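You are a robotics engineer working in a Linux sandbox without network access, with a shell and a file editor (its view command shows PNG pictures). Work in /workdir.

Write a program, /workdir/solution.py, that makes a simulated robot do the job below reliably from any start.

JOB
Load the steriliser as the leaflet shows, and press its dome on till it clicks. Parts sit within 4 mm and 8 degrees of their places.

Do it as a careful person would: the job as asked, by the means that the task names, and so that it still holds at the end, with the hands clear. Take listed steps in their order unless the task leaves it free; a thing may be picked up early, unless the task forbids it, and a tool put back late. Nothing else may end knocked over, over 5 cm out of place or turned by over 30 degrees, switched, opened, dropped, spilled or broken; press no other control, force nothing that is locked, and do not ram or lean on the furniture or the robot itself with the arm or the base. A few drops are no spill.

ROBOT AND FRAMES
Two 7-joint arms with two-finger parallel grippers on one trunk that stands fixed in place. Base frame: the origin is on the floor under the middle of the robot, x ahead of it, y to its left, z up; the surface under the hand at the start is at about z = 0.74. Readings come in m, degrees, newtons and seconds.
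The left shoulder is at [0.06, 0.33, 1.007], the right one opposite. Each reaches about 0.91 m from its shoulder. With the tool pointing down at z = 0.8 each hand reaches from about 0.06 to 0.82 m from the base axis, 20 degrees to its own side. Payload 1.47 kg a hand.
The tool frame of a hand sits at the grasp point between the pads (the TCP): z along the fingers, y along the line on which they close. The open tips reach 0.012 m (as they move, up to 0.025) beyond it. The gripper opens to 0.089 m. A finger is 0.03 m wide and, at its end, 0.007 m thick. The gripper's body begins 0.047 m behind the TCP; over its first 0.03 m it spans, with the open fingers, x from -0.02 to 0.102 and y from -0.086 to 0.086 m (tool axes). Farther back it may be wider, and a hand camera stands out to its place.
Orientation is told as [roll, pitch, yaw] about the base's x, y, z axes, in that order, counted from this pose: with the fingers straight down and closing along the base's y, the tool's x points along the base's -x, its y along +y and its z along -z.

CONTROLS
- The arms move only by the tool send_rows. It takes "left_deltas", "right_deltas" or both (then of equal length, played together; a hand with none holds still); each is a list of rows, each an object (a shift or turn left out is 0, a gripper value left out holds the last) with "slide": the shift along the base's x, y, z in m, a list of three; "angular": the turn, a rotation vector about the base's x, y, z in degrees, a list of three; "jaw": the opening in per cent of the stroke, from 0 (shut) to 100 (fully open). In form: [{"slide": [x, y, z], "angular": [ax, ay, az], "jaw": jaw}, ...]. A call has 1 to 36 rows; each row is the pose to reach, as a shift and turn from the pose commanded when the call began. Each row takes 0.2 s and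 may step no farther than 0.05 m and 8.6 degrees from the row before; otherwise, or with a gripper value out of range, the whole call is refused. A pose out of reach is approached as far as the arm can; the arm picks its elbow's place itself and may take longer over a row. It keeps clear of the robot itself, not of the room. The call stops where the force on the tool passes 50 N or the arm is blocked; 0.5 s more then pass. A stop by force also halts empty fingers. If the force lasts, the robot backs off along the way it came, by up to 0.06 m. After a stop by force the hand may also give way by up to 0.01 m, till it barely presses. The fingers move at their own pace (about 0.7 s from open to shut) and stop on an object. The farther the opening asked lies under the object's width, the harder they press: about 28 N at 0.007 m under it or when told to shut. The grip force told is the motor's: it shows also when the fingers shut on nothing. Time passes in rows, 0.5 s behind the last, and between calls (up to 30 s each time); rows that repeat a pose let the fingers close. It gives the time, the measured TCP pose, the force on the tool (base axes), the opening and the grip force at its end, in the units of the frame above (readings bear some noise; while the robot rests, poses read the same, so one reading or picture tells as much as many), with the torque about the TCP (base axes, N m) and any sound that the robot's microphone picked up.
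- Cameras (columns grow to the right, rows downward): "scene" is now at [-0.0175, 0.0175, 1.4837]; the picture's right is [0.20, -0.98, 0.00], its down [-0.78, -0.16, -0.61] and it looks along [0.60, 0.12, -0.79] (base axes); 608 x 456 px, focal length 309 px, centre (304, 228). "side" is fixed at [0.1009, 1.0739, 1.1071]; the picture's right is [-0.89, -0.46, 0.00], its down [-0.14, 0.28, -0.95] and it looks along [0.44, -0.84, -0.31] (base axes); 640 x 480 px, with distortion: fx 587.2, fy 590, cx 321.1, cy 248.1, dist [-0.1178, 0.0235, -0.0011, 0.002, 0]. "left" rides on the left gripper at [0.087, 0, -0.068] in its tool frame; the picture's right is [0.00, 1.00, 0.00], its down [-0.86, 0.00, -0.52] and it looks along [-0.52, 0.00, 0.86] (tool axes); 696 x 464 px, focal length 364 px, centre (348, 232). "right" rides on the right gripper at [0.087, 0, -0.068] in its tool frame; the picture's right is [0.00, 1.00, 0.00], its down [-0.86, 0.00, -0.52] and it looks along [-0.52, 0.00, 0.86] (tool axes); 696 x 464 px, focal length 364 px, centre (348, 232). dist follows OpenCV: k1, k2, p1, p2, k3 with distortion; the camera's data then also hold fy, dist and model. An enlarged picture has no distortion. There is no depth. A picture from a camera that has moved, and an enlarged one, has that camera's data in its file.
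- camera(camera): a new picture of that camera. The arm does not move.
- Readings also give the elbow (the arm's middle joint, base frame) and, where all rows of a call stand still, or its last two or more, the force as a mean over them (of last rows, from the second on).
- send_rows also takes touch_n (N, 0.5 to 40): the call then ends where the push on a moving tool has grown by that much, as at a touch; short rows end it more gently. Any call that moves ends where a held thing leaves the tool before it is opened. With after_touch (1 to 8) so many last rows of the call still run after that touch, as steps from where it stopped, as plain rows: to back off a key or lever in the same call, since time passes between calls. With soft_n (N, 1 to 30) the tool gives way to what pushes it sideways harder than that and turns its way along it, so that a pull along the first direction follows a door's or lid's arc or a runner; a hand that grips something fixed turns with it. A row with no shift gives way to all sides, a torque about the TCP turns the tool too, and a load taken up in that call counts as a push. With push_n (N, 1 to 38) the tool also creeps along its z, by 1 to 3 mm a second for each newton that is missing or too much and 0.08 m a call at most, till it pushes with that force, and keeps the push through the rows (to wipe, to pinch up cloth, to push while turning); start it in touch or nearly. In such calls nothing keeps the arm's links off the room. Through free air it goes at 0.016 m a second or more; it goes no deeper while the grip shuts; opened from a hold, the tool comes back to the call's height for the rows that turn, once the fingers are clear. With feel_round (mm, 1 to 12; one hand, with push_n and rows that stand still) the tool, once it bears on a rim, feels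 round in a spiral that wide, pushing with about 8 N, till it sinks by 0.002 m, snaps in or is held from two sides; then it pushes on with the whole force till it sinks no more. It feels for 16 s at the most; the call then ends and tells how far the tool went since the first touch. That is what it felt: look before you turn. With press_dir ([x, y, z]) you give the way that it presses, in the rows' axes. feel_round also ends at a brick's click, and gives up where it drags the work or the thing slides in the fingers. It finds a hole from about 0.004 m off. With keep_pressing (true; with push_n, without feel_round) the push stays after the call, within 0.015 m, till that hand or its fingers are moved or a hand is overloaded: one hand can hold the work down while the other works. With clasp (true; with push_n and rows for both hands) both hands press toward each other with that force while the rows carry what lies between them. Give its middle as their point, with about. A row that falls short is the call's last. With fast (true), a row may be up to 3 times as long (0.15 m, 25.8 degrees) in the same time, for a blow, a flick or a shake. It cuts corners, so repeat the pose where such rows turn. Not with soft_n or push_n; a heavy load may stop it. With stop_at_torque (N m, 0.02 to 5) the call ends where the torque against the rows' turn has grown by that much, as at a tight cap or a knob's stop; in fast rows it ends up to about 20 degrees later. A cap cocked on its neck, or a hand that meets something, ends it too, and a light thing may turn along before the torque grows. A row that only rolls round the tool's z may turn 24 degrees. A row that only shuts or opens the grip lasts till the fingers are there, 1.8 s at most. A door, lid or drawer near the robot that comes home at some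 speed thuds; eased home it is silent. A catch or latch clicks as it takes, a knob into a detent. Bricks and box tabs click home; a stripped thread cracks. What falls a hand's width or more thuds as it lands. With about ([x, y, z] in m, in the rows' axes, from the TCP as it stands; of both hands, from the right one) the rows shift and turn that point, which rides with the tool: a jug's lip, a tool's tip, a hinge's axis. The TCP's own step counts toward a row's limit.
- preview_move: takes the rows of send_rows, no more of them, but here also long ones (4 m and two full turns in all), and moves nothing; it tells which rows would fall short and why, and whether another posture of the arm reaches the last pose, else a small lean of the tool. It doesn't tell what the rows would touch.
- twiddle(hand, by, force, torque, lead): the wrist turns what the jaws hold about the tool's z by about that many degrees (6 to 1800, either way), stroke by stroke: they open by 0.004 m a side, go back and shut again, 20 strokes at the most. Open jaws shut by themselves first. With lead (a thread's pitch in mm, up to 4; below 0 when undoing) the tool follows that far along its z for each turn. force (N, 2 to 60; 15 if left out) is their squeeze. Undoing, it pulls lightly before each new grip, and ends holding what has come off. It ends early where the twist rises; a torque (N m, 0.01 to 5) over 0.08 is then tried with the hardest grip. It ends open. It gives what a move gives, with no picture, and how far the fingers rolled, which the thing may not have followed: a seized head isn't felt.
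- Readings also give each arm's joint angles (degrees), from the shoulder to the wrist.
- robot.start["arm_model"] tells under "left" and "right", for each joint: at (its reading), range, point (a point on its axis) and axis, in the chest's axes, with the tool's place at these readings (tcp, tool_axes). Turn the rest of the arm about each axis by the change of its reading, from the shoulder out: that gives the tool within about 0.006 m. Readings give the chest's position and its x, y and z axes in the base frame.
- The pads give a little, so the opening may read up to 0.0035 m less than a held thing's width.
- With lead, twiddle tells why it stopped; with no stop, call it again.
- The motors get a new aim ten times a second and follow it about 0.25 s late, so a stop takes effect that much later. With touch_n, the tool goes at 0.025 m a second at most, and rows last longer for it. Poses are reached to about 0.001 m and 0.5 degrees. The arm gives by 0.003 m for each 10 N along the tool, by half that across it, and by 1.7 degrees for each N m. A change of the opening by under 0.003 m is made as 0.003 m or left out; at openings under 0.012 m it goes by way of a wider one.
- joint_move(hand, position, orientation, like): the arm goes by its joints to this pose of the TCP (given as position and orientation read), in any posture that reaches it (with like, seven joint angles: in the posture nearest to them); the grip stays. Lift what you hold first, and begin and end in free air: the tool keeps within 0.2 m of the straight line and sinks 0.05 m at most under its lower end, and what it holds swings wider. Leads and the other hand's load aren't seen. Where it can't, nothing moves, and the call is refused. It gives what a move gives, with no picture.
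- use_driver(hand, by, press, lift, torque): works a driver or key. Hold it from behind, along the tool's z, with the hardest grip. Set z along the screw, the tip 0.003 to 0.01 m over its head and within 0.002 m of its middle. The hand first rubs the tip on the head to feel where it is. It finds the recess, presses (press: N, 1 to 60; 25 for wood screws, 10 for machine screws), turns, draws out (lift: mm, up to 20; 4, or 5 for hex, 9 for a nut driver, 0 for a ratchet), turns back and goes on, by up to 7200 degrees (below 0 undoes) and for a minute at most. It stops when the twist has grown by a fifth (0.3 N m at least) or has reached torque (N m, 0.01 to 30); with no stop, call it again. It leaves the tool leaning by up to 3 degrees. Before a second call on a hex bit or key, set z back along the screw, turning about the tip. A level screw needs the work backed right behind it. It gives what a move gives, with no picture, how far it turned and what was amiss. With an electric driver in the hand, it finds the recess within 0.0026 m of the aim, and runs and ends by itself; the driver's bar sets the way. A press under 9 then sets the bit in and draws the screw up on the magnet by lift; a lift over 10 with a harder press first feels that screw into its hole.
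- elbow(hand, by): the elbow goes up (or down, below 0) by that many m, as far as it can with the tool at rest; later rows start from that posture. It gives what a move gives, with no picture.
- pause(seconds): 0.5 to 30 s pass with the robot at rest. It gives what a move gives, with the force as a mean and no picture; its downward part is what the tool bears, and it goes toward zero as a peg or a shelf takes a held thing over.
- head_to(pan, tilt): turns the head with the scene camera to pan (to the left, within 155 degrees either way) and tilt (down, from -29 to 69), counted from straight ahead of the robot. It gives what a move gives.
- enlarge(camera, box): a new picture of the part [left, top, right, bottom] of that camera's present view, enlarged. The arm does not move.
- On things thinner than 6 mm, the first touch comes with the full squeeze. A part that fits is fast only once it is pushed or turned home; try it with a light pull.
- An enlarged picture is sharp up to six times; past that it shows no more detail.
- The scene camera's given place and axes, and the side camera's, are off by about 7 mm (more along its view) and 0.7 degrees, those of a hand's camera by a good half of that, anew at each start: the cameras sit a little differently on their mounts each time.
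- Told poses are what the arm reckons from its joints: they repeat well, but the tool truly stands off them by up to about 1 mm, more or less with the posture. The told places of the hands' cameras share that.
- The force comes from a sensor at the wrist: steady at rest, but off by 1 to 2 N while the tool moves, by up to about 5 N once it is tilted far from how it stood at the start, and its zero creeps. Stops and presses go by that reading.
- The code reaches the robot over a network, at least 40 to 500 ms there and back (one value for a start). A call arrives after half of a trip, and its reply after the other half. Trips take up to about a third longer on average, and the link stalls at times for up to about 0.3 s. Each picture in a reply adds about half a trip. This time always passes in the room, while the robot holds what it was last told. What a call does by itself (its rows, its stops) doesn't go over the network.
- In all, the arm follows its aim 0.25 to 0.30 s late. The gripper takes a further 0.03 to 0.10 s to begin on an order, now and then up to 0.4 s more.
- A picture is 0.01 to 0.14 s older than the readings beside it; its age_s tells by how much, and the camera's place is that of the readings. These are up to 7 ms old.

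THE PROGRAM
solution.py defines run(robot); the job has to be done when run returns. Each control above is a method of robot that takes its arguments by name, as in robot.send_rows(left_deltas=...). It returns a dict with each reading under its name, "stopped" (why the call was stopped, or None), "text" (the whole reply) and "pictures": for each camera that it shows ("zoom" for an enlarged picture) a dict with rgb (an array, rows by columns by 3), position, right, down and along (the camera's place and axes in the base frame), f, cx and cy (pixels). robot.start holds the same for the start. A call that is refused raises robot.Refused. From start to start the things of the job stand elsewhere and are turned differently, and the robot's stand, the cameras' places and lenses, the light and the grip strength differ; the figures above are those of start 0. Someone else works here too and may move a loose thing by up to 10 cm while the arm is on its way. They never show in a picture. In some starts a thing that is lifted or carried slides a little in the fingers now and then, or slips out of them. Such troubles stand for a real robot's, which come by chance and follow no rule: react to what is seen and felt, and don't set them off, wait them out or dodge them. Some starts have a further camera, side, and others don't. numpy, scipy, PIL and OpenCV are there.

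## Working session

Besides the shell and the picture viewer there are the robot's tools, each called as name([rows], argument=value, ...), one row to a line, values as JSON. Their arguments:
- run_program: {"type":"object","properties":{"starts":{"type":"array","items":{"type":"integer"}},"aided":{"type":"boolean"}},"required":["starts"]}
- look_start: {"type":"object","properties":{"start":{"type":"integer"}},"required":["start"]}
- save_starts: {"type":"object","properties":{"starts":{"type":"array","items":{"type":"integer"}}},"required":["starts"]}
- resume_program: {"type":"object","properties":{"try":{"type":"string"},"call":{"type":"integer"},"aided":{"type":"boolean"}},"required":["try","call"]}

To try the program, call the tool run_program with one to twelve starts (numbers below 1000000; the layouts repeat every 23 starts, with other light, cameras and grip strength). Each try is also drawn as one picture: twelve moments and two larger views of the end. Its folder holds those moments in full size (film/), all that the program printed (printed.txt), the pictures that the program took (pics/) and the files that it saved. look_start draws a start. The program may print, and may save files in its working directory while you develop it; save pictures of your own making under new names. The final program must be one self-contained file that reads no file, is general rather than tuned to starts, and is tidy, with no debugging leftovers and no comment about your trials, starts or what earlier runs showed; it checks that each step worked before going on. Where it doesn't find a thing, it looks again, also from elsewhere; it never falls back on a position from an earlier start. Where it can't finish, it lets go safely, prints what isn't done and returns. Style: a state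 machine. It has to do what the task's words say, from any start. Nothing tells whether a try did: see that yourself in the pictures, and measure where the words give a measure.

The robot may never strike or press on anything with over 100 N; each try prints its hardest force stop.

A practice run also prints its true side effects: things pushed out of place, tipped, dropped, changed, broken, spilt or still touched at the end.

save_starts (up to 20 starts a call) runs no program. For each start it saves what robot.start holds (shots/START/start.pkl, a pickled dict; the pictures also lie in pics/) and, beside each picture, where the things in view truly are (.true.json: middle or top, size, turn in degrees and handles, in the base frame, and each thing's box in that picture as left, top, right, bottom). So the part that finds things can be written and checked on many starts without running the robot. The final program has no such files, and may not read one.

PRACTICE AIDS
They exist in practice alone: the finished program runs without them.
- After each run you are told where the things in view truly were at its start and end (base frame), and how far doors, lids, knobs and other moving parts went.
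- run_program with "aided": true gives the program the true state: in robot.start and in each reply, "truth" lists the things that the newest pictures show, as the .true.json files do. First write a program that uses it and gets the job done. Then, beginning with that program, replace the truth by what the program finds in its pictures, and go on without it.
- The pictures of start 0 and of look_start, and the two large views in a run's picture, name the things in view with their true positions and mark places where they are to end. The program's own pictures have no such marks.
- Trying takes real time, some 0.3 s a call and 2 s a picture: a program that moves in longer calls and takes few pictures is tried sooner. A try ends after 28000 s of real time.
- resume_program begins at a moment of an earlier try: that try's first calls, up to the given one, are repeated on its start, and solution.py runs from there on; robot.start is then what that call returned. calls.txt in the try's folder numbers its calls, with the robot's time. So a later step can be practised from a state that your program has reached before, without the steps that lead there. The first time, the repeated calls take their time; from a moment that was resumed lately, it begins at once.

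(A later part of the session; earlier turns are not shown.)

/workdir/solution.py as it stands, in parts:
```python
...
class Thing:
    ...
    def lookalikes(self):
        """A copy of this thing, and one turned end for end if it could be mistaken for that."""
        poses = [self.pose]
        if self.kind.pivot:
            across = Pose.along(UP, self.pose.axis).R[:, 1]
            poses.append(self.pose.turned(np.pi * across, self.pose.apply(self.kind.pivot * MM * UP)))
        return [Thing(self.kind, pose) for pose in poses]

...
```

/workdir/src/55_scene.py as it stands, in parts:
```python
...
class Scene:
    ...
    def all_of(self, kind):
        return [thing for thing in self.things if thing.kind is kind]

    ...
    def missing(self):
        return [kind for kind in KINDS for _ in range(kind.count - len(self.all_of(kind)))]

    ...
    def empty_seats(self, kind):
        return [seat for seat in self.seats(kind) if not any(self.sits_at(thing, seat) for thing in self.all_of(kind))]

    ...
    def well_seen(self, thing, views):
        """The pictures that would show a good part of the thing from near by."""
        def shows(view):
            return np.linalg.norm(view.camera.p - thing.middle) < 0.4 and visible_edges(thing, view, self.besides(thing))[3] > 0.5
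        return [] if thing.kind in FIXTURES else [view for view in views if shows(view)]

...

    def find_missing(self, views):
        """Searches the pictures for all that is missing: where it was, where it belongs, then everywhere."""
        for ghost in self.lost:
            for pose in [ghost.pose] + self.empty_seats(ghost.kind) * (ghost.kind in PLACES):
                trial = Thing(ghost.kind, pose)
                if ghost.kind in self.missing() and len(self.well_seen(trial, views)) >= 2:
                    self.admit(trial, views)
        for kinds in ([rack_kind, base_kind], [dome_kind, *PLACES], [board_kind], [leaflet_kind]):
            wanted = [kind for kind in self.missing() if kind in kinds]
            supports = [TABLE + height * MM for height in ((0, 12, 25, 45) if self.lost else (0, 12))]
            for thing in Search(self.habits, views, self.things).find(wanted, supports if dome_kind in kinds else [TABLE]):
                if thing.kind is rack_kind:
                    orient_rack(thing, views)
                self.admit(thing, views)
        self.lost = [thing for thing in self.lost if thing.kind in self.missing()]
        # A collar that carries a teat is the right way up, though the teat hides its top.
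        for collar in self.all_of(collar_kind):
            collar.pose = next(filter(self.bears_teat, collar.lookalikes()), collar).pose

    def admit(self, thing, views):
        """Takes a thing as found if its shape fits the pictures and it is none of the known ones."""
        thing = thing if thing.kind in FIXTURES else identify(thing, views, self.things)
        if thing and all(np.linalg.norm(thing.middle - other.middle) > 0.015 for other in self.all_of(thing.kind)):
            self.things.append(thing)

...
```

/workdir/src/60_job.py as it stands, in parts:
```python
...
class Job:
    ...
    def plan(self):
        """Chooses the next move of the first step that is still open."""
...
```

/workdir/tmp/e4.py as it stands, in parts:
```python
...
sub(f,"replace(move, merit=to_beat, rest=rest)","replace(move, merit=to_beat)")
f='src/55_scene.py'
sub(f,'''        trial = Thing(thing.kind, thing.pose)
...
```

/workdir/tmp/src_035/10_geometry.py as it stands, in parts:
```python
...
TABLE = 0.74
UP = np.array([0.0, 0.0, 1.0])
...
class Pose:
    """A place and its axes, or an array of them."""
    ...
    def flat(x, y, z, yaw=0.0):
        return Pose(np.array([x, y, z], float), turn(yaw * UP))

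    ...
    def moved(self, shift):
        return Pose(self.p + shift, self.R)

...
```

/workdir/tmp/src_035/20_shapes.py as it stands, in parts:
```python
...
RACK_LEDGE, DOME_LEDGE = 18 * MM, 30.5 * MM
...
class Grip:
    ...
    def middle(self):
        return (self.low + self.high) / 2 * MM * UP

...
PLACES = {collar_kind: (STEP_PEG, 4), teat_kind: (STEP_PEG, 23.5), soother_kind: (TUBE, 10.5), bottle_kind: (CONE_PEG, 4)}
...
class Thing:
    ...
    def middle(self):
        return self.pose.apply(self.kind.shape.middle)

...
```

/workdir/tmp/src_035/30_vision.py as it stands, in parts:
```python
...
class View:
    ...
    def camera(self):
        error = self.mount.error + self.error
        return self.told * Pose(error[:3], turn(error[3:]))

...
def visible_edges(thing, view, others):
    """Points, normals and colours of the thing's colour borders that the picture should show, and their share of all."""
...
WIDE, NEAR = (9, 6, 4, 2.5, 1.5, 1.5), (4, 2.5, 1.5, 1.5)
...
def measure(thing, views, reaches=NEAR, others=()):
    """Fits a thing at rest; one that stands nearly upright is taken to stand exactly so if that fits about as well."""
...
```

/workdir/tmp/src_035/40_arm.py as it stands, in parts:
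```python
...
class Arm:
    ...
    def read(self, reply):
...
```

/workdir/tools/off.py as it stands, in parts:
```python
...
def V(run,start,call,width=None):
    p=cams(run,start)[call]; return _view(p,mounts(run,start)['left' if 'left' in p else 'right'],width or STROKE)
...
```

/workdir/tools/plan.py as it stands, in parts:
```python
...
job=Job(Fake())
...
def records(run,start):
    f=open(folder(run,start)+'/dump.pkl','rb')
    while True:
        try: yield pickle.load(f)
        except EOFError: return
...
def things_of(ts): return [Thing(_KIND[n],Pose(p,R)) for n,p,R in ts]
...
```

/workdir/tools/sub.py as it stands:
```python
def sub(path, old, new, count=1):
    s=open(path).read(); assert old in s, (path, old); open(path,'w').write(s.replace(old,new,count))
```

run_program(starts=[228,229,230,231,232,233,234,235], aided=true)

```text
start 228: the program ran to its end; ended at 754 s after 437 calls; force stops 0; side effects: none; picture: runs/036_start228/film.png
truly, at the start (base frame, m): steriliser base middle [0.704, 0.201, 0.761], turned -86.0 degrees; peg rack middle [0.729, 0.495, 0.779], turned -12.0 degrees; upturned bottle middle [0.438, 0.552, 0.796], turned 63.0 degrees; bottle collar middle [0.492, 0.155, 0.75], turned 30.0 degrees; latex teat middle [0.555, -0.083, 0.759], turned -38.0 degrees; upturned bottle middle [0.581, 0.696, 0.796], turned -37.0 degrees; bottle collar middle [0.512, 0.026, 0.75], turned 173.0 degrees; latex teat middle [0.71, 0.008, 0.759], turned -88.0 degrees; upturned bottle middle [0.503, 0.357, 0.806], turned -142.0 degrees; bottle collar middle [0.475, -0.103, 0.75], turned -83.0 degrees; latex teat middle [0.517, -0.232, 0.759], turned 166.0 degrees; soother middle [0.459, 0.242, 0.763],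 turned 150.0 degrees; soother middle [0.611, 0.019, 0.763], turned 123.0 degrees; steriliser dome middle [0.797, -0.188, 0.819], turned -100.0 degrees; draining board middle [0.525, 0.4, 0.76], turned -90.0 degrees
truly, at the end (base frame, m): steriliser base middle [0.704, 0.201, 0.761], turned -86.0 degrees; peg rack middle [0.704, 0.2, 0.797], turned -43.0 degrees; upturned bottle middle [0.654, 0.248, 0.818], turned 17.0 degrees; bottle collar middle [0.656, 0.15, 0.772], turned -79.0 degrees; latex teat middle [0.774, 0.202, 0.801], turned 37.0 degrees; upturned bottle middle [0.756, 0.151, 0.818], turned -72.0 degrees; bottle collar middle [0.702, 0.27, 0.772], turned 162.0 degrees; latex teat middle [0.656, 0.149, 0.801], turned -115.0 degrees; upturned bottle middle [0.753, 0.251, 0.818], turned -151.0 degrees; bottle collar middle [0.774, 0.202, 0.772], turned 9.0 degrees; latex teat middle [0.702, 0.27, 0.801], turned 162.0 degrees; soother middle [0.706, 0.131, 0.788], turned 141.0 degrees; soother middle [0.633, 0.199, 0.788], turned 135.0 degrees; steriliser dome middle [0.704, 0.201, 0.849], turned -90.0 degrees; draining board middle [0.525, 0.4, 0.76], turned -90.0 degrees

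start 229: the program ran to its end; ended at 778 s after 472 calls; force stops 0; side effects: none; picture: runs/036_start229/film.png
truly, at the start (base frame, m): steriliser base middle [0.713, 0.023, 0.761], turned 176.0 degrees; peg rack middle [0.722, 0.298, 0.779], turned -172.0 degrees; upturned bottle middle [0.381, 0.282, 0.796], turned 61.0 degrees; bottle collar middle [0.497, -0.13, 0.75], turned -131.0 degrees; latex teat middle [0.553, -0.54, 0.759], turned 50.0 degrees; upturned bottle middle [0.544, 0.442, 0.796], turned -63.0 degrees; bottle collar middle [0.419, -0.115, 0.75], turned 41.0 degrees; latex teat middle [0.414, -0.189, 0.759], turned 46.0 degrees; upturned bottle middle [0.407, 0.199, 0.796], turned -177.0 degrees; bottle collar middle [0.474, -0.309, 0.75], turned 154.0 degrees; latex teat middle [0.482, -0.423, 0.759], turned -100.0 degrees; soother middle [0.419, 0.081, 0.763], turned 96.0 degrees; soother middle [0.466, -0.006, 0.759], turned 20.0 degrees; steriliser dome middle [0.693, -0.338, 0.819], turned 144.0 degrees; draining board middle [0.475, 0.2, 0.76], turned -90.0 degrees
truly, at the end (base frame, m): steriliser base middle [0.713, 0.023, 0.761], turned 176.0 degrees; peg rack middle [0.714, 0.024, 0.797], turned 173.0 degrees; upturned bottle middle [0.785, 0.015, 0.818], turned 9.0 degrees; bottle collar middle [0.757, -0.032, 0.772], turned -27.0 degrees; latex teat middle [0.723, 0.093, 0.801], turned 49.0 degrees; upturned bottle middle [0.646, 0.032, 0.818], turned -95.0 degrees; bottle collar middle [0.723, 0.093, 0.772], turned 48.0 degrees; latex teat middle [0.758, -0.032, 0.801], turned 137.0 degrees; upturned bottle middle [0.706, -0.046, 0.818], turned 159.0 degrees; bottle collar middle [0.659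, -0.02, 0.772], turned -173.0 degrees; latex teat middle [0.659, -0.019, 0.801], turned -34.0 degrees; soother middle [0.769, 0.066, 0.788], turned 82.0 degrees; soother middle [0.67, 0.079, 0.788], turned -37.0 degrees; steriliser dome middle [0.713, 0.023, 0.849], turned 167.0 degrees

start 230: the program ran to its end; ended at 723 s after 394 calls; force stops 0; side effects: none; picture: runs/036_start230/film.png
truly, at the start (base frame, m): steriliser base middle [0.634, 0.176, 0.761], turned 57.0 degrees; peg rack middle [0.652, 0.513, 0.779], turned -158.0 degrees; upturned bottle middle [0.414, 0.637, 0.765], turned -180.0 degrees; bottle collar middle [0.35, 0.238, 0.75], turned 72.0 degrees; latex teat middle [0.459, -0.075, 0.759], turned -162.0 degrees; upturned bottle middle [0.425, 0.428, 0.806], turned -65.0 degrees; bottle collar middle [0.4, 0.033, 0.75], turned 27.0 degrees; latex teat middle [0.366, -0.238, 0.759], turned -18.0 degrees; upturned bottle middle [0.37, 0.337, 0.796], turned -156.0 degrees; bottle collar middle [0.443, -0.245, 0.75], turned -83.0 degrees; latex teat middle [0.479, -0.381, 0.759], turned -117.0 degrees; soother middle [0.425, 0.264, 0.776], turned -90.0 degrees; soother middle [0.492, 0.065, 0.754], turned -97.0 degrees; steriliser dome middle [0.646, -0.201, 0.819], turned 85.0 degrees; draining board middle [0.425, 0.35, 0.76], turned -90.0 degrees
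truly, at the end (base frame, m): steriliser base middle [0.634, 0.176, 0.761], turned 57.0 degrees; peg rack middle [0.635, 0.175, 0.797], turned 173.0 degrees; upturned bottle middle [0.414, 0.637, 0.765], turned -180.0 degrees; bottle collar middle [0.644, 0.245, 0.772], turned 139.0 degrees; latex teat middle [0.644, 0.244, 0.801], turned -54.0 degrees; upturned bottle middle [0.706, 0.167, 0.818], turned -88.0 degrees; bottle collar middle [0.68, 0.122, 0.772], turned -22.0 degrees; latex teat middle [0.679, 0.122, 0.801], turned 23.0 degrees; upturned bottle middle [0.444, -0.121, 0.796], turned 159.0 degrees; bottle collar middle [0.58, 0.133, 0.772], turned -38.0 degrees; latex teat middle [0.579, 0.132, 0.801], turned -62.0 degrees; soother middle [0.691, 0.218, 0.788], turned -99.0 degrees; soother middle [0.592, 0.231, 0.788], turned -169.0 degrees; steriliser dome middle [0.646, -0.201, 0.819], turned 85.0 degrees; draining board middle [0.425, 0.35, 0.76], turned -90.0 degrees

start 231: the program ran to its end; ended at 858 s after 483 calls; force stops 0; side effects: none; picture: runs/036_start231/film.png
truly, at the start (base frame, m): steriliser base middle [0.639, 0.047, 0.761], turned -81.0 degrees; peg rack middle [0.649, 0.346, 0.779], turned 1.0 degrees; upturned bottle middle [0.545, 0.497, 0.796], turned -8.0 degrees; bottle collar middle [0.437, -0.076, 0.75], turned -161.0 degrees; latex teat middle [0.496, -0.425, 0.759], turned -51.0 degrees; upturned bottle middle [0.334, 0.292, 0.796], turned 74.0 degrees; bottle collar middle [0.362, -0.093, 0.75], turned -132.0 degrees; latex teat middle [0.503, -0.489, 0.759], turned 149.0 degrees; upturned bottle middle [0.398, 0.01, 0.796], turned -55.0 degrees; bottle collar middle [0.47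, -0.279, 0.75], turned 39.0 degrees; latex teat middle [0.494, -0.157, 0.759], turned 99.0 degrees; soother middle [0.465, 0.237, 0.759], turned -40.0 degrees; soother middle [0.468, 0.357, 0.759], turned -98.0 degrees; steriliser dome middle [0.68, -0.255, 0.819], turned -104.0 degrees; draining board middle [0.425, 0.25, 0.76], turned -90.0 degrees
truly, at the end (base frame, m): steriliser base middle [0.639, 0.047, 0.761], turned -81.0 degrees; peg rack middle [0.64, 0.046, 0.797], turned -16.0 degrees; upturned bottle middle [0.708, 0.026, 0.818], turned -59.0 degrees; bottle collar middle [0.62, -0.021, 0.772], turned -126.0 degrees; latex teat middle [0.607, 0.108, 0.801], turned 5.0 degrees; upturned bottle middle [0.574, 0.066, 0.818], turned 62.0 degrees; bottle collar middle [0.606, 0.107, 0.772], turned -175.0 degrees; latex teat middle [0.62, -0.021, 0.801], turned -164.0 degrees; upturned bottle middle [0.661, 0.113, 0.818], turned -30.0 degrees; bottle collar middle [0.702, 0.078, 0.772], turned -9.0 degrees; latex teat middle [0.702, 0.08, 0.801], turned 116.0 degrees; soother middle [0.673, -0.015, 0.788], turned 129.0 degrees; soother middle [0.58, 0.013, 0.788], turned 105.0 degrees; steriliser dome middle [0.639, 0.047, 0.849], turned -73.0 degrees; draining board middle [0.425, 0.25, 0.76], turned -90.0 degrees

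start 232: the program ran to its end; ended at 827 s after 461 calls; force stops 0; side effects: none; picture: runs/036_start232/film.png
truly, at the start (base frame, m): steriliser base middle [0.737, 0.081, 0.761], turned -112.0 degrees; peg rack middle [0.768, 0.408, 0.779], turned -145.0 degrees; upturned bottle middle [0.493, 0.546, 0.796], turned 89.0 degrees; bottle collar middle [0.531, -0.007, 0.75], turned -154.0 degrees; latex teat middle [0.507, -0.392, 0.759], turned 122.0 degrees; upturned bottle middle [0.552, 0.439, 0.806], turned 79.0 degrees; bottle collar middle [0.535, -0.123, 0.75], turned -125.0 degrees; latex teat middle [0.462, -0.174, 0.759], turned 82.0 degrees; upturned bottle middle [0.474, 0.339, 0.796], turned 4.0 degrees; bottle collar middle [0.496, -0.283, 0.75], turned 81.0 degrees; latex teat middle [0.466, -0.093, 0.759], turned 143.0 degrees; soother middle [0.572, 0.333, 0.759], turned -79.0 degrees; soother middle [0.486, -0.018, 0.754], turned 176.0 degrees; steriliser dome middle [0.724, -0.259, 0.819], turned -160.0 degrees; draining board middle [0.525, 0.3, 0.76], turned -90.0 degrees
truly, at the end (base frame, m): steriliser base middle [0.737, 0.081, 0.761], turned -112.0 degrees; peg rack middle [0.737, 0.08, 0.797], turned -169.0 degrees; upturned bottle middle [0.752, 0.011, 0.818], turned -1.0 degrees; bottle collar middle [0.723, 0.149, 0.772], turned 136.0 degrees; latex teat middle [0.699, 0.022, 0.801], turned 134.0 degrees; upturned bottle middle [0.807, 0.094, 0.818], turned 8.0 degrees; bottle collar middle [0.795, 0.042, 0.772], turned -157.0 degrees; latex teat middle [0.796, 0.041, 0.801], turned 50.0 degrees; upturned bottle middle [0.669, 0.065, 0.818], turned -17.0 degrees; bottle collar middle [0.698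, 0.022, 0.772], turned 56.0 degrees; latex teat middle [0.723, 0.149, 0.801], turned 137.0 degrees; soother middle [0.68, 0.12, 0.788], turned 87.0 degrees; soother middle [0.776, 0.139, 0.788], turned 57.0 degrees; steriliser dome middle [0.737, 0.081, 0.849], turned -122.0 degrees; draining board middle [0.525, 0.3, 0.76], turned -90.0 degrees

start 233: the program ran to its end; ended at 1170 s after 741 calls; force stops 0; side effects: none; picture: runs/036_start233/film.png
truly, at the start (base frame, m): steriliser base middle [0.743, 0.059, 0.761], turned -77.0 degrees; peg rack middle [0.771, 0.343, 0.779], turned -85.0 degrees; upturned bottle middle [0.555, 0.515, 0.796], turned 83.0 degrees; bottle collar middle [0.518, 0.006, 0.75], turned -128.0 degrees; latex teat middle [0.537, -0.379, 0.759], turned 175.0 degrees; upturned bottle middle [0.461, 0.158, 0.796], turned 95.0 degrees; bottle collar middle [0.513, -0.207, 0.75], turned 12.0 degrees; latex teat middle [0.464, -0.071, 0.759], turned 53.0 degrees; upturned bottle middle [0.554, 0.293, 0.806], turned 150.0 degrees; bottle collar middle [0.524, -0.294, 0.75], turned 160.0 degrees; latex teat middle [0.548, -0.436, 0.759], turned -162.0 degrees; soother middle [0.467, 0.079, 0.763], turned -104.0 degrees; soother middle [0.525, 0.082, 0.776], turned -90.0 degrees; steriliser dome middle [0.723, -0.233, 0.819], turned -89.0 degrees; draining board middle [0.525, 0.25, 0.76], turned -90.0 degrees
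truly, at the end (base frame, m): steriliser base middle [0.743, 0.059, 0.761], turned -77.0 degrees; peg rack middle [0.745, 0.059, 0.797], turned -109.0 degrees; upturned bottle middle [0.812, 0.036, 0.818], turned -10.0 degrees; bottle collar middle [0.677, 0.083, 0.772], turned -111.0 degrees; latex teat middle [0.679, 0.083, 0.801], turned -104.0 degrees; upturned bottle middle [0.723, -0.006, 0.818], turned 67.0 degrees; bottle collar middle [0.776, -0.002, 0.772], turned 30.0 degrees; latex teat middle [0.808, 0.09, 0.801], turned 128.0 degrees; upturned bottle middle [0.768, 0.126, 0.818], turned -176.0 degrees; bottle collar middle [0.807, 0.089, 0.772], turned -111.0 degrees; latex teat middle [0.776, -0.003, 0.801], turned 174.0 degrees; soother middle [0.682, 0.029, 0.788], turned 75.0 degrees; soother middle [0.714, 0.123, 0.788], turned -88.0 degrees; steriliser dome middle [0.743, 0.059, 0.849], turned -45.0 degrees

start 234: the program ran to its end; ended at 766 s after 451 calls; force stops 0; side effects: none; picture: runs/036_start234/film.png
truly, at the start (base frame, m): steriliser base middle [0.761, 0.191, 0.761], turned 87.0 degrees; peg rack middle [0.808, 0.545, 0.779], turned 176.0 degrees; upturned bottle middle [0.515, 0.351, 0.796], turned 87.0 degrees; bottle collar middle [0.552, 0.136, 0.75], turned -9.0 degrees; latex teat middle [0.603, -0.265, 0.759], turned 113.0 degrees; upturned bottle middle [0.652, 0.64, 0.796], turned 172.0 degrees; bottle collar middle [0.538, -0.055, 0.75], turned -72.0 degrees; latex teat middle [0.65, -0.168, 0.759], turned 99.0 degrees; upturned bottle middle [0.675, 0.386, 0.764], turned -84.0 degrees; bottle collar middle [0.669, -0.002, 0.75], turned -166.0 degrees; latex teat middle [0.637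, -0.07, 0.759], turned 101.0 degrees; soother middle [0.552, 0.494, 0.772], turned -81.0 degrees; soother middle [0.621, 0.481, 0.759], turned -92.0 degrees; steriliser dome middle [0.871, -0.079, 0.819], turned -82.0 degrees; draining board middle [0.575, 0.4, 0.76], turned -90.0 degrees
truly, at the end (base frame, m): steriliser base middle [0.761, 0.191, 0.761], turned 87.0 degrees; peg rack middle [0.762, 0.191, 0.797], turned 147.0 degrees; upturned bottle middle [0.725, 0.133, 0.818], turned 65.0 degrees; bottle collar middle [0.693, 0.177, 0.772], turned -6.0 degrees; latex teat middle [0.694, 0.176, 0.801], turned -146.0 degrees; upturned bottle middle [0.822, 0.153, 0.818], turned 137.0 degrees; bottle collar middle [0.777, 0.123, 0.772], turned -61.0 degrees; latex teat middle [0.777, 0.123, 0.801], turned 144.0 degrees; upturned bottle middle [0.704, 0.23, 0.818], turned 138.0 degrees; bottle collar middle [0.8, 0.25, 0.772], turned -88.0 degrees; latex teat middle [0.8, 0.25, 0.801], turned 125.0 degrees; soother middle [0.83, 0.207, 0.788], turned -83.0 degrees; soother middle [0.748, 0.26, 0.788], turned 121.0 degrees; steriliser dome middle [0.761, 0.191, 0.849], turned -74.0 degrees; draining board middle [0.575, 0.4, 0.76], turned -90.0 degrees

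start 235: the program ran to its end; ended at 751 s after 469 calls; force stops 0; side effects: none; picture: runs/036_start235/film.png
truly, at the start (base frame, m): steriliser base middle [0.679, 0.174, 0.761], turned -96.0 degrees; peg rack middle [0.702, 0.576, 0.779], turned -83.0 degrees; upturned bottle middle [0.498, 0.527, 0.806], turned -93.0 degrees; bottle collar middle [0.501, 0.118, 0.75], turned -84.0 degrees; latex teat middle [0.453, -0.249, 0.759], turned 83.0 degrees; upturned bottle middle [0.41, 0.554, 0.796], turned 2.0 degrees; bottle collar middle [0.45, 0.05, 0.75], turned -89.0 degrees; latex teat middle [0.461, -0.159, 0.759], turned 114.0 degrees; upturned bottle middle [0.646, 0.389, 0.796], turned 26.0 degrees; bottle collar middle [0.559, -0.148, 0.75], turned -87.0 degrees; latex teat middle [0.547, -0.024, 0.759], turned 162.0 degrees; soother middle [0.482, 0.635, 0.763], turned -7.0 degrees; soother middle [0.421, 0.222, 0.763], turned -38.0 degrees; steriliser dome middle [0.741, -0.145, 0.819], turned 109.0 degrees; draining board middle [0.49, 0.367, 0.76], turned -93.0 degrees
truly, at the end (base frame, m): steriliser base middle [0.679, 0.174, 0.761], turned -96.0 degrees; peg rack middle [0.681, 0.175, 0.797], turned -117.0 degrees; upturned bottle middle [0.713, 0.237, 0.818], turned -113.0 degrees; bottle collar middle [0.619, 0.207, 0.772], turned -90.0 degrees; latex teat middle [0.619, 0.207, 0.801], turned 143.0 degrees; upturned bottle middle [0.649, 0.112, 0.818], turned -40.0 degrees; bottle collar middle [0.702, 0.108, 0.772], turned -81.0 degrees; latex teat middle [0.748, 0.196, 0.801], turned 159.0 degrees; upturned bottle middle [0.744, 0.142, 0.818], turned 23.0 degrees; bottle collar middle [0.748,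 0.195, 0.772], turned -32.0 degrees; latex teat middle [0.702, 0.108, 0.801], turned 147.0 degrees; soother middle [0.614, 0.153, 0.788], turned -50.0 degrees; soother middle [0.66, 0.242, 0.788], turned -17.0 degrees; steriliser dome middle [0.679, 0.174, 0.849], turned 154.0 degrees; draining board middle [0.49, 0.367, 0.76], turned -93.0 degrees
```

```bash
cd /workdir; python3 tools/line.py 36 | cut -c1-600; grep -v '^$' runs/036_start230/printed.txt | awk '/SHOVED/{c++} c>=1' | grep -v 's0\.[01]' | cut -c1-330 | head -50
```

```text
228: R c c c !grasp@119:stopped in row 4 (left hand): he! Lcol c t t t s s !approach@254:SHOVED [ 3. 10.  0.]! ASIDE s59 b b b D' P ~snap | DONE | END 437 753.7 cpu 115 real 859
229: R c' c c' t t' t' s s41' b' !approach@294:SHOVED [14. 11.  0.]! ASIDE b' b' b D' P ~snap | DONE | END 472 777.9 cpu 127 real 896
230: R c c c t t t' s s59' b b !approach@302:SHOVED [45. -3.  0.]! ASIDE Lbas Lrac Ltea Ltea Ltea Lsoo Lsoo Lbot Lcol Lcol Lcol Mraccolcolcolbas Mraccolbas Mraccolbas Mracbas Lcol Mracbas Lcol Mracbas Mbas Mbas Mbas UNBLOCK Lrac Mracbas UNBLOCK | Not done: rack, collar, teat, soother, bottle, dome, dome not clicked  | END 394 722.5 cpu 123 real 796
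231: R c c' !approach@85:SHOVED [26. -2.  0.]! ASIDE c' Lbot c' c t !grasp@202:fingers did not close on part! Ltea t t' t' s41' s41 b b b D' P ~snap | DONE | END 483 858.2 cpu 135 real 959
232: R c !grasp@64:fingers did not close on part! Lcol c c c' t t t' s58 s41 !approach@263:SHOVED [-20.   5.   0.]! ASIDE s57 b b b D' P ~snap | DONE | END 461 826.6 cpu 121 real 931
233: R c c c !grasp@126:stopped in row 4 (left hand): he! Lcol c t t' t' s s !approach@283:SHOVED [ 15. -38.   0.]! ASIDE Lbas Lrac Ltea Ltea Ltea Lsoo Lcol Lcol Lcol Mcolcolcolbas Mbas Mbas Mbas Mbas c13 !set_down@390:part met something on way down! !set_down@400:part met something on way down! !set_down@411:part met something on way down! ASIDE Ltea Lcol c UNBLOCK Ltea UNBLOCK ASIDE t108>38 t s59 b b b' D' !grasp@678:stopped in row 4 (right hand): h! Ldom D' P ~snap | DONE | END 741 1169.9 cpu 200 real 1435
234: R c c c t t !approach@158:SHOVED [ 12. -23.   0.]! ASIDE t t s s39 b b b89>90 b88 D' P ~snap | DONE | END 451 765.9 cpu 115 real 894
235: R c c c t t t s s b !approach@271:SHOVED [43. 11.  0.]! ASIDE Lbas Lrac Ltea Ltea Ltea Lsoo Lsoo Lcol Lcol Lcol Mbas Mbas Mbas Mbas Mbas b b b D' P ~snap | DONE | END 469 750.5 cpu 141 real 894
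approach interrupted: SHOVED [45. -3.  0.]
APPROACH #302 t536
    TRUTH#306 base is at [0.634, 0.176, 0.761] T0
    TRUTH#306 rack is at [0.635, 0.175, 0.797] T0
    TRUTH#306 collar is at [0.644, 0.245, 0.772] T0
    TRUTH#306 teat is at [0.644, 0.244, 0.801] T0
    TRUTH#306 bottle is at [0.706, 0.167, 0.818] T0
    TRUTH#306 collar is at [0.68, 0.121, 0.772] T0
    TRUTH#306 teat is at [0.679, 0.12, 0.801] T0
    TRUTH#306 collar is at [0.58, 0.133, 0.772] T0
    TRUTH#306 teat is at [0.579, 0.132, 0.801] T0
    TRUTH#306 soother is at [0.691, 0.218, 0.788] T0
    TRUTH#306 soother is at [0.592, 0.231, 0.788] T0
    fit#306 bottle e[0.2 -1.1 0.1] T0/0 moved[-0.3 0.1 0.2] 0.0deg s0.67/0.61
      #311 send_ l n1 p[0.37, 0.3358, 0.8326] w0.0468 g20.3 F[0.0, -0.3, -0.1] 
    held#313 bottle e[-1.0 -0.6 0.0] T1/0 moved[-0.8 -0.3 -0.1] 1.1deg s0.55 n1
    held#318 bottle e[-1.4 -0.8 -0.7] T1/1 moved[-0.0 -0.5 0.1] 0.4deg s0.53 n1
SET_ASIDE #318 t567
    held#319 bottle e[-1.5 -1.1 -0.7] T1/1 moved[-0.1 -0.3 -0.0] 0.1deg s0.62 n1
    held#323 bottle e[-2.0 -0.4 0.7] T1/1 moved[-1.0 0.6 -0.4] 1.4deg s0.53 n1
      #328 send_ l n23 p[0.4413, -0.1187, 0.8329] w0.0468 g20.7 F[0.1, -0.7, 0.2] TOUCH M[0.06, 0.06, 0.0]
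    fit#332 bottle e[-0.4 -1.5 -0.0] T0/0 moved[3.6 -2.5 -0.0] 0.1deg s0.66/0.56
INSPECT #332 t600
    LOST base e[45.0 -4.5 -0.6] T0/0 [0.679 0.171 0.76 ]
    LOST rack e[45.3 -4.3 0.2] T0/0 y-6.4 [0.68  0.171 0.797]
    LOST teat e[52.7 -5.9 0.7] T0/0 [0.697 0.238 0.802]
    LOST teat e[40.4 2.0 0.7] T0/0 [0.619 0.134 0.802]
    LOST teat e[38.1 -11.3 0.7] T0/0 [0.717 0.111 0.802]
    LOST soother e[49.4 -10.9 1.9] T0/0 [0.74  0.207 0.79 ]
    LOST soother e[-47.0 12.4 1.6] T0/0 [0.644 0.23  0.79 ]
    fit#338 bottle e[44.2 -13.5 0.2] T1/0 moved[0.6 -0.4 0.1] 1.0deg s0.21
    fit#338 bottle e[44.0 -13.6 21.0] T178/0 moved[0.4 -0.4 -1.1] 1.9deg s0.20
    fit#338 bottle e[44.2 -15.2 20.3] T180/0 moved[0.2 -1.6 -0.7] 0.0deg s0.20
    LOST bottle e[43.6 -13.1 0.1] T0/0 [0.75  0.154 0.818]
    
SEARCH #338 t610
    LOST collar e[38.2 -10.8 0.1] T0/0 [0.718 0.111 0.772]
    LOST collar e[40.6 1.5 -0.3] T0/0 [0.621 0.135 0.772]
    LOST collar e[52.6 -6.3 -0.1] T0/0 [0.697 0.239 0.772]
    fit#345 bottle e[47.2 -13.3 -0.4] T0/0 moved[0.7 0.3 -0.0] 0.0deg s0.22
    fit#345 soother e[-0.6 -1.1 12.8] T179/0 moved[0.2 -0.8 -0.2] 5.9deg s0.56
    fit#345 soother e[-0.6 -1.1 12.7] T180/0 moved[0.0 -0.1 -0.1] 0.0deg s0.56
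    FOUND ['soother e[-0.2 -2.1 1.4] T0/0[0.592 0.229 0.789]', 'soother e[-0.6 -1.1 1.7] T0/0[0.69  0.217 0.79 ]', 'teat e[-0.4 -1.6 0.8] T0/0[0.579 0.13  0.802]', 'teat e[-0.2 -1.8 0.9] T0/0[0.679 0.12  0.802]', 'teat e[-0.6 -1.6 0.6] T0/0[0.643 0.242 0.802]', 'bottle e[-0.4 -1.7 0.8] T0/0[0.706 0.165 0.819]'] MISSING ['rack', 
SEARCH #345 t620
    fit#351 collar e[-1.3 -2.5 1.6] T44/0 moved[-1.9 0.4 2.5] 15.4deg s0.33
    fit#351 collar e[-0.8 -2.6 -0.5] T153/0 moved[-1.5 0.3 0.5] 7.4deg s0.28
    fit#351 collar e[-0.2 -2.4 1.0] T2/0 moved[-0.9 0.5 1.9] 1.7deg s0.39
    fit#351 collar e[-0.3 -2.4 1.4] T0/0 moved[-0.0 -0.0 0.4] 0.0deg s0.40
    fit#351 collar e[-0.3 -2.5 1.2] T178/0 moved[-1.0 0.4 2.2] 2.3deg s0.51
    fit#351 collar e[-0.5 -2.5 1.6] T180/0 moved[-0.2 -0.0 0.4] 0.0deg s0.50
```

```bash
cd /workdir && python3 - <<'E'
import sys; sys.path.insert(0,'tools')
from sub import sub
sub('src/55_scene.py','''            for pose in [ghost.pose] + self.empty_seats(ghost.kind) * (ghost.kind in PLACES):
''','''            for pose in [ghost.pose] + self.homes(ghost.kind):
''')
sub('src/55_scene.py','''    def find_missing(self, views):
''','''    def homes(self, kind):
        """Where a small part or the base would be if it were with the rack."""
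        if kind is base_kind:
            return [rack.pose.moved(-RACK_LEDGE * UP) for rack in self.all_of(rack_kind)]
        return self.empty_seats(kind) if kind in PLACES else []

    def find_missing(self, views):
''')
E
cat > tmp/t3.py <<'E'
exec(open('/workdir/tools/plan.py').read())
for st in (230,233,235):
    recs=[r for r in records(36,st) if r['state']=='search' and 'side' in r]
    recs=[r for r in recs if any(t[0]=='rack' for t in r['things']) and not any(t[0]=='base' for t in r['things'])]
    for k in range(0,min(len(recs),9),3):
        g=recs[k:k+3]; sc=job.scene; sc.things=things_of(g[0]['things']); rack=sc.all_of(rack_kind)[0]
        sc.lost=[Thing(base_kind,Pose.flat(rack.pose.p[0]+.045,rack.pose.p[1],TABLE))]
        sc.find_missing([V(36,st,r['n']) for r in g]); print(st,g[0]['n'],[t.middle.round(3) for t in sc.all_of(base_kind)],rack.middle.round(3))
E
python3 tmp/t3.py
```

```text
230 389 [] [0.635 0.173 0.797]
233 328 [] [0.742 0.06  0.797]
233 335 [] [0.742 0.06  0.797]
233 343 [] [0.742 0.06  0.797]
235 310 [] [0.681 0.176 0.797]
235 316 [] [0.681 0.176 0.797]
235 324 [] [0.681 0.176 0.797]
```

```bash
cd /workdir && cat > tmp/t3.py <<'E'
exec(open('/workdir/tools/plan.py').read())
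for st in (230,233,235):
    recs=[r for r in records(36,st) if r['state']=='search' and 'side' in r]
    recs=[r for r in recs if any(t[0]=='rack' for t in r['things']) and not any(t[0]=='base' for t in r['things'])]
    for k in range(0,min(len(recs),12),3):
        g=recs[k:k+3]; sc=job.scene; sc.things=things_of(g[0]['things']); rack=sc.all_of(rack_kind)[0]
        t=Thing(base_kind,sc.homes(base_kind)[0]); vs=[V(36,st,r['n']) for r in g]
        print(st,g[0]['n'],[(round(np.linalg.norm(v.camera.p-t.middle),2),round(visible_edges(t,v,sc.things)[3],2)) for v in vs], measure(t,vs,WIDE[1:],sc.things), t.middle.round(3))
E
python3 tmp/t3.py; sed -n 270,292p src/30_vision.py
```

```text
230 389 [(np.float64(0.49), np.float64(0.0)), (np.float64(0.65), np.float64(0.0)), (np.float64(0.85), np.float64(0.0))] 0.0 [0.635 0.173 0.761]
233 328 [(np.float64(0.38), np.float64(0.99)), (np.float64(0.41), np.float64(1.0)), (np.float64(0.41), np.float64(1.0))] 0.684981684981685 [0.741 0.059 0.761]
233 335 [(np.float64(0.46), np.float64(0.0)), (np.float64(0.74), np.float64(0.41)), (np.float64(0.77), np.float64(0.2))] 0.8378378378378378 [0.741 0.06  0.761]
233 343 [(np.float64(0.56), np.float64(0.56)), (np.float64(0.38), np.float64(0.36)), (np.float64(0.5), np.float64(0.56))] 0.8571428571428571 [0.743 0.06  0.76 ]
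233 351 [(np.float64(0.4), np.float64(0.45)), (np.float64(0.42), np.float64(0.51)), (np.float64(0.59), np.float64(0.53))] 0.7793103448275862 [0.741 0.06  0.761]
235 310 [(np.float64(0.42), np.float64(0.98)), (np.float64(0.43), np.float64(1.0)), (np.float64(0.42), np.float64(1.0))] 0.9816176470588235 [0.68  0.175 0.761]
235 316 [(np.float64(0.39), np.float64(0.0)), (np.float64(0.64), np.float64(0.66)), (np.float64(0.66), np.float64(0.37))] 0.78 [0.68  0.176 0.761]
235 324 [(np.float64(0.54), np.float64(0.43)), (np.float64(0.37), np.float64(0.0)), (np.float64(0.57), np.float64(0.54))] 0.6938775510204082 [0.679 0.175 0.761]
235 332 [(np.float64(0.42), np.float64(1.0)), (np.float64(0.36), np.float64(0.74)), (np.float64(0.5), np.float64(0.85))] 0.916 [0.68  0.175 0.761]


def stood_up(thing, on_table=False):
    """The thing's pose with its axis made exactly vertical about its middle, and put on the table if that is asked."""
    pose = thing.pose.turned(swing(thing.pose.axis, np.sign(thing.pose.axis[2]) * UP), thing.middle)
    return pose.moved((TABLE - pose.p[2] - thing.kind.shape.lowest(pose.axis)) * UP) if on_table else pose


def measure(thing, views, reaches=NEAR, others=()):
    """Fits a thing at rest; one that stands nearly upright is taken to stand exactly so if that fits about as well."""
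    first = Thing(thing.kind, thing.pose)
    share = adjust({thing: Guess(thing.pose, (10, 10, 6), (15, 15, 15))}, views, reaches, others)[thing]
    for start in (thing, first):
        if 90 - abs(start.pose.tilt - 90) < (6 if thing.kind is bottle_kind else 10):
            upright = Thing(thing.kind, stood_up(start))
            on_table = np.linalg.norm(stood_up(start, on_table=True).p - upright.pose.p) < 3.5 * MM
            guess = Guess(stood_up(start, on_table), (10, 10, 0.4 if on_table else 6), (0.1, 0.1, 15))
            upright_share = adjust({upright: guess}, views, NEAR, others)[upright]
            if upright_share > 0.85 * share:
                thing.pose = upright.pose
                return upright_share
    return share
```

```bash
cd /workdir && python3 - <<'E'
import sys; sys.path.insert(0,'tools')
from sub import sub
sub('src/55_scene.py','''if ghost.kind in self.missing() and len(self.well_seen(trial, views)) >= 2:''','''if ghost.kind in self.missing() and (ghost.kind is base_kind or len(self.well_seen(trial, views)) >= 2):''')
E
cat > tmp/t3.py <<'E'
exec(open('/workdir/tools/plan.py').read())
for st in (230,233,235):
    recs=[r for r in records(36,st) if r['state']=='search' and 'side' in r]
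    recs=[r for r in recs if any(t[0]=='rack' for t in r['things']) and not any(t[0]=='base' for t in r['things'])]
    for k in range(0,min(len(recs),9),3):
        g=recs[k:k+3]; sc=job.scene; sc.things=things_of(g[0]['things']); rack=sc.all_of(rack_kind)[0]
        sc.lost=[Thing(base_kind,Pose.flat(rack.pose.p[0]+.045,rack.pose.p[1],TABLE))]
        sc.find_missing([V(36,st,r['n']) for r in g]); print(st,g[0]['n'],[t.middle.round(3) for t in sc.all_of(base_kind)],rack.middle.round(3))
E
python3 tmp/t3.py; ./build.sh; awk 'length>130{print FILENAME": "FNR}' solution.py; python3 -m pyflakes solution.py 2>&1 | head; tail -5 solution.py; grep -n '#' solution.py | grep -v -- '-----' | cut -c1-170
```

```text
230 389 [] [0.635 0.173 0.797]
233 328 [array([0.741, 0.059, 0.761])] [0.742 0.06  0.797]
233 335 [array([0.741, 0.06 , 0.761])] [0.742 0.06  0.797]
233 343 [array([0.763, 0.059, 0.75 ])] [0.742 0.06  0.797]
235 310 [array([0.68 , 0.175, 0.761])] [0.681 0.176 0.797]
235 316 [array([0.68 , 0.176, 0.761])] [0.681 0.176 0.797]
235 324 [array([0.713, 0.177, 0.76 ])] [0.681 0.176 0.797]
python3.13: No module named pyflakes
        print("Not done: " + ", ".join(undone) if undone else "Done: the steriliser is loaded and its dome has clicked.")


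def run(robot):
    Job(robot).run()
138:# A collar's lining shows purple through its open end, and is too dark to tell through the hole in its top.
380:# The leaflet's steps in their order; for the small parts, the pegs they go on and their height (mm) over the rack's foot.
457:# For each colour, the mix of red, green and blue that is high on it and low on all the others.
1089:    # What the arm can do.
1151:    # Moving.
1307:        # The part would be squeezed out if a pad's edge bore on a slope, and spun if the pads did not oppose each other.
1550:        # The pegs centre the parts, and the base's ledges the rack and the dome; what has missed them stands high or askew.
1660:        # A collar that carries a teat is the right way up, though the teat hides its top.
1741:# Where each hand's camera looks first: x, y and the side (degrees) it looks from.
1745:# What to do after the first, second, ... mishap with a part that is still in hand.
1771:    # Helpers.
1868:    # The states.
2003:        # The rack, when held, hides what it goes on.
```

```bash
cd /workdir && python3 - <<'E'
import sys; sys.path.insert(0,'tools')
from sub import sub
sub('src/55_scene.py','''if ghost.kind in self.missing() and (ghost.kind is base_kind or len(self.well_seen(trial, views)) >= 2):''','''if ghost.kind in self.missing() and len(self.well_seen(trial, views)) >= 2:''')
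sub('src/55_scene.py','''            for pose in [ghost.pose] + self.homes(ghost.kind):
''','''            for pose in [ghost.pose] + self.empty_seats(ghost.kind) * (ghost.kind in PLACES):
''')
sub('src/55_scene.py','''    def homes(self, kind):
        """Where a small part or the base would be if it were with the rack."""
        if kind is base_kind:
            return [rack.pose.moved(-RACK_LEDGE * UP) for rack in self.all_of(rack_kind)]
        return self.empty_seats(kind) if kind in PLACES else []

''','')
sub('src/55_scene.py','''        self.lost = [thing for thing in self.lost if thing.kind in self.missing()]
        # A collar that carries a teat is the right way up, though the teat hides its top.
        for collar in self.all_of(collar_kind):
            collar.pose = next(filter(self.bears_teat, collar.lookalikes()), collar).pose
''','''        self.infer_hidden(views)
        self.lost = [thing for thing in self.lost if thing.kind in self.missing()]

    def infer_hidden(self, views):
        """A raised rack may hide the base that it sits in, and a teat hides that its collar is the right way up."""
        for rack in self.all_of(rack_kind):
            if base_kind in self.missing() and rack.pose.p[2] > TABLE + RACK_LEDGE / 2:
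                self.admit(Thing(base_kind, Pose.flat(*rack.pose.p[:2], TABLE)), views)
        for collar in self.all_of(collar_kind):
            collar.pose = next(filter(self.bears_teat, collar.lookalikes()), collar).pose
''')
E
python3 tmp/t3.py; ./build.sh; awk 'length>130{print FILENAME": "FNR}' solution.py
python3 - <<'E'
import ast,re
src=open('/workdir/solution.py').read(); t=ast.parse(src)
names=set()
for n in ast.walk(t):
    if isinstance(n,(ast.FunctionDef,ast.ClassDef)): names.add(n.name)
    if isinstance(n,ast.alias): names.add(n.asname or n.name)
    if isinstance(n,ast.Name) and isinstance(n.ctx,ast.Store): names.add(n.id)
print([n for n in sorted(names) if len(re.findall(r'\b'+n+r'\b',src))<2])
print(len(src.splitlines()))
E
cp solution.py tmp/clean_037.py; cp -r src tmp/src_037
```

```text
230 389 [] [0.635 0.173 0.797]
233 328 [array([0.741, 0.059, 0.761])] [0.742 0.06  0.797]
233 335 [array([0.741, 0.06 , 0.761])] [0.742 0.06  0.797]
233 343 [array([0.743, 0.06 , 0.761])] [0.742 0.06  0.797]
235 310 [array([0.68 , 0.175, 0.761])] [0.681 0.176 0.797]
235 316 [array([0.68 , 0.176, 0.761])] [0.681 0.176 0.797]
235 324 [array([0.679, 0.175, 0.761])] [0.681 0.176 0.797]
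['__getitem__', '__mul__', 'approach', 'carry', 'check', 'plan', 'put_back', 'recover', 'set_aside', 'set_down', 'survey', 'unblock']
2142
```

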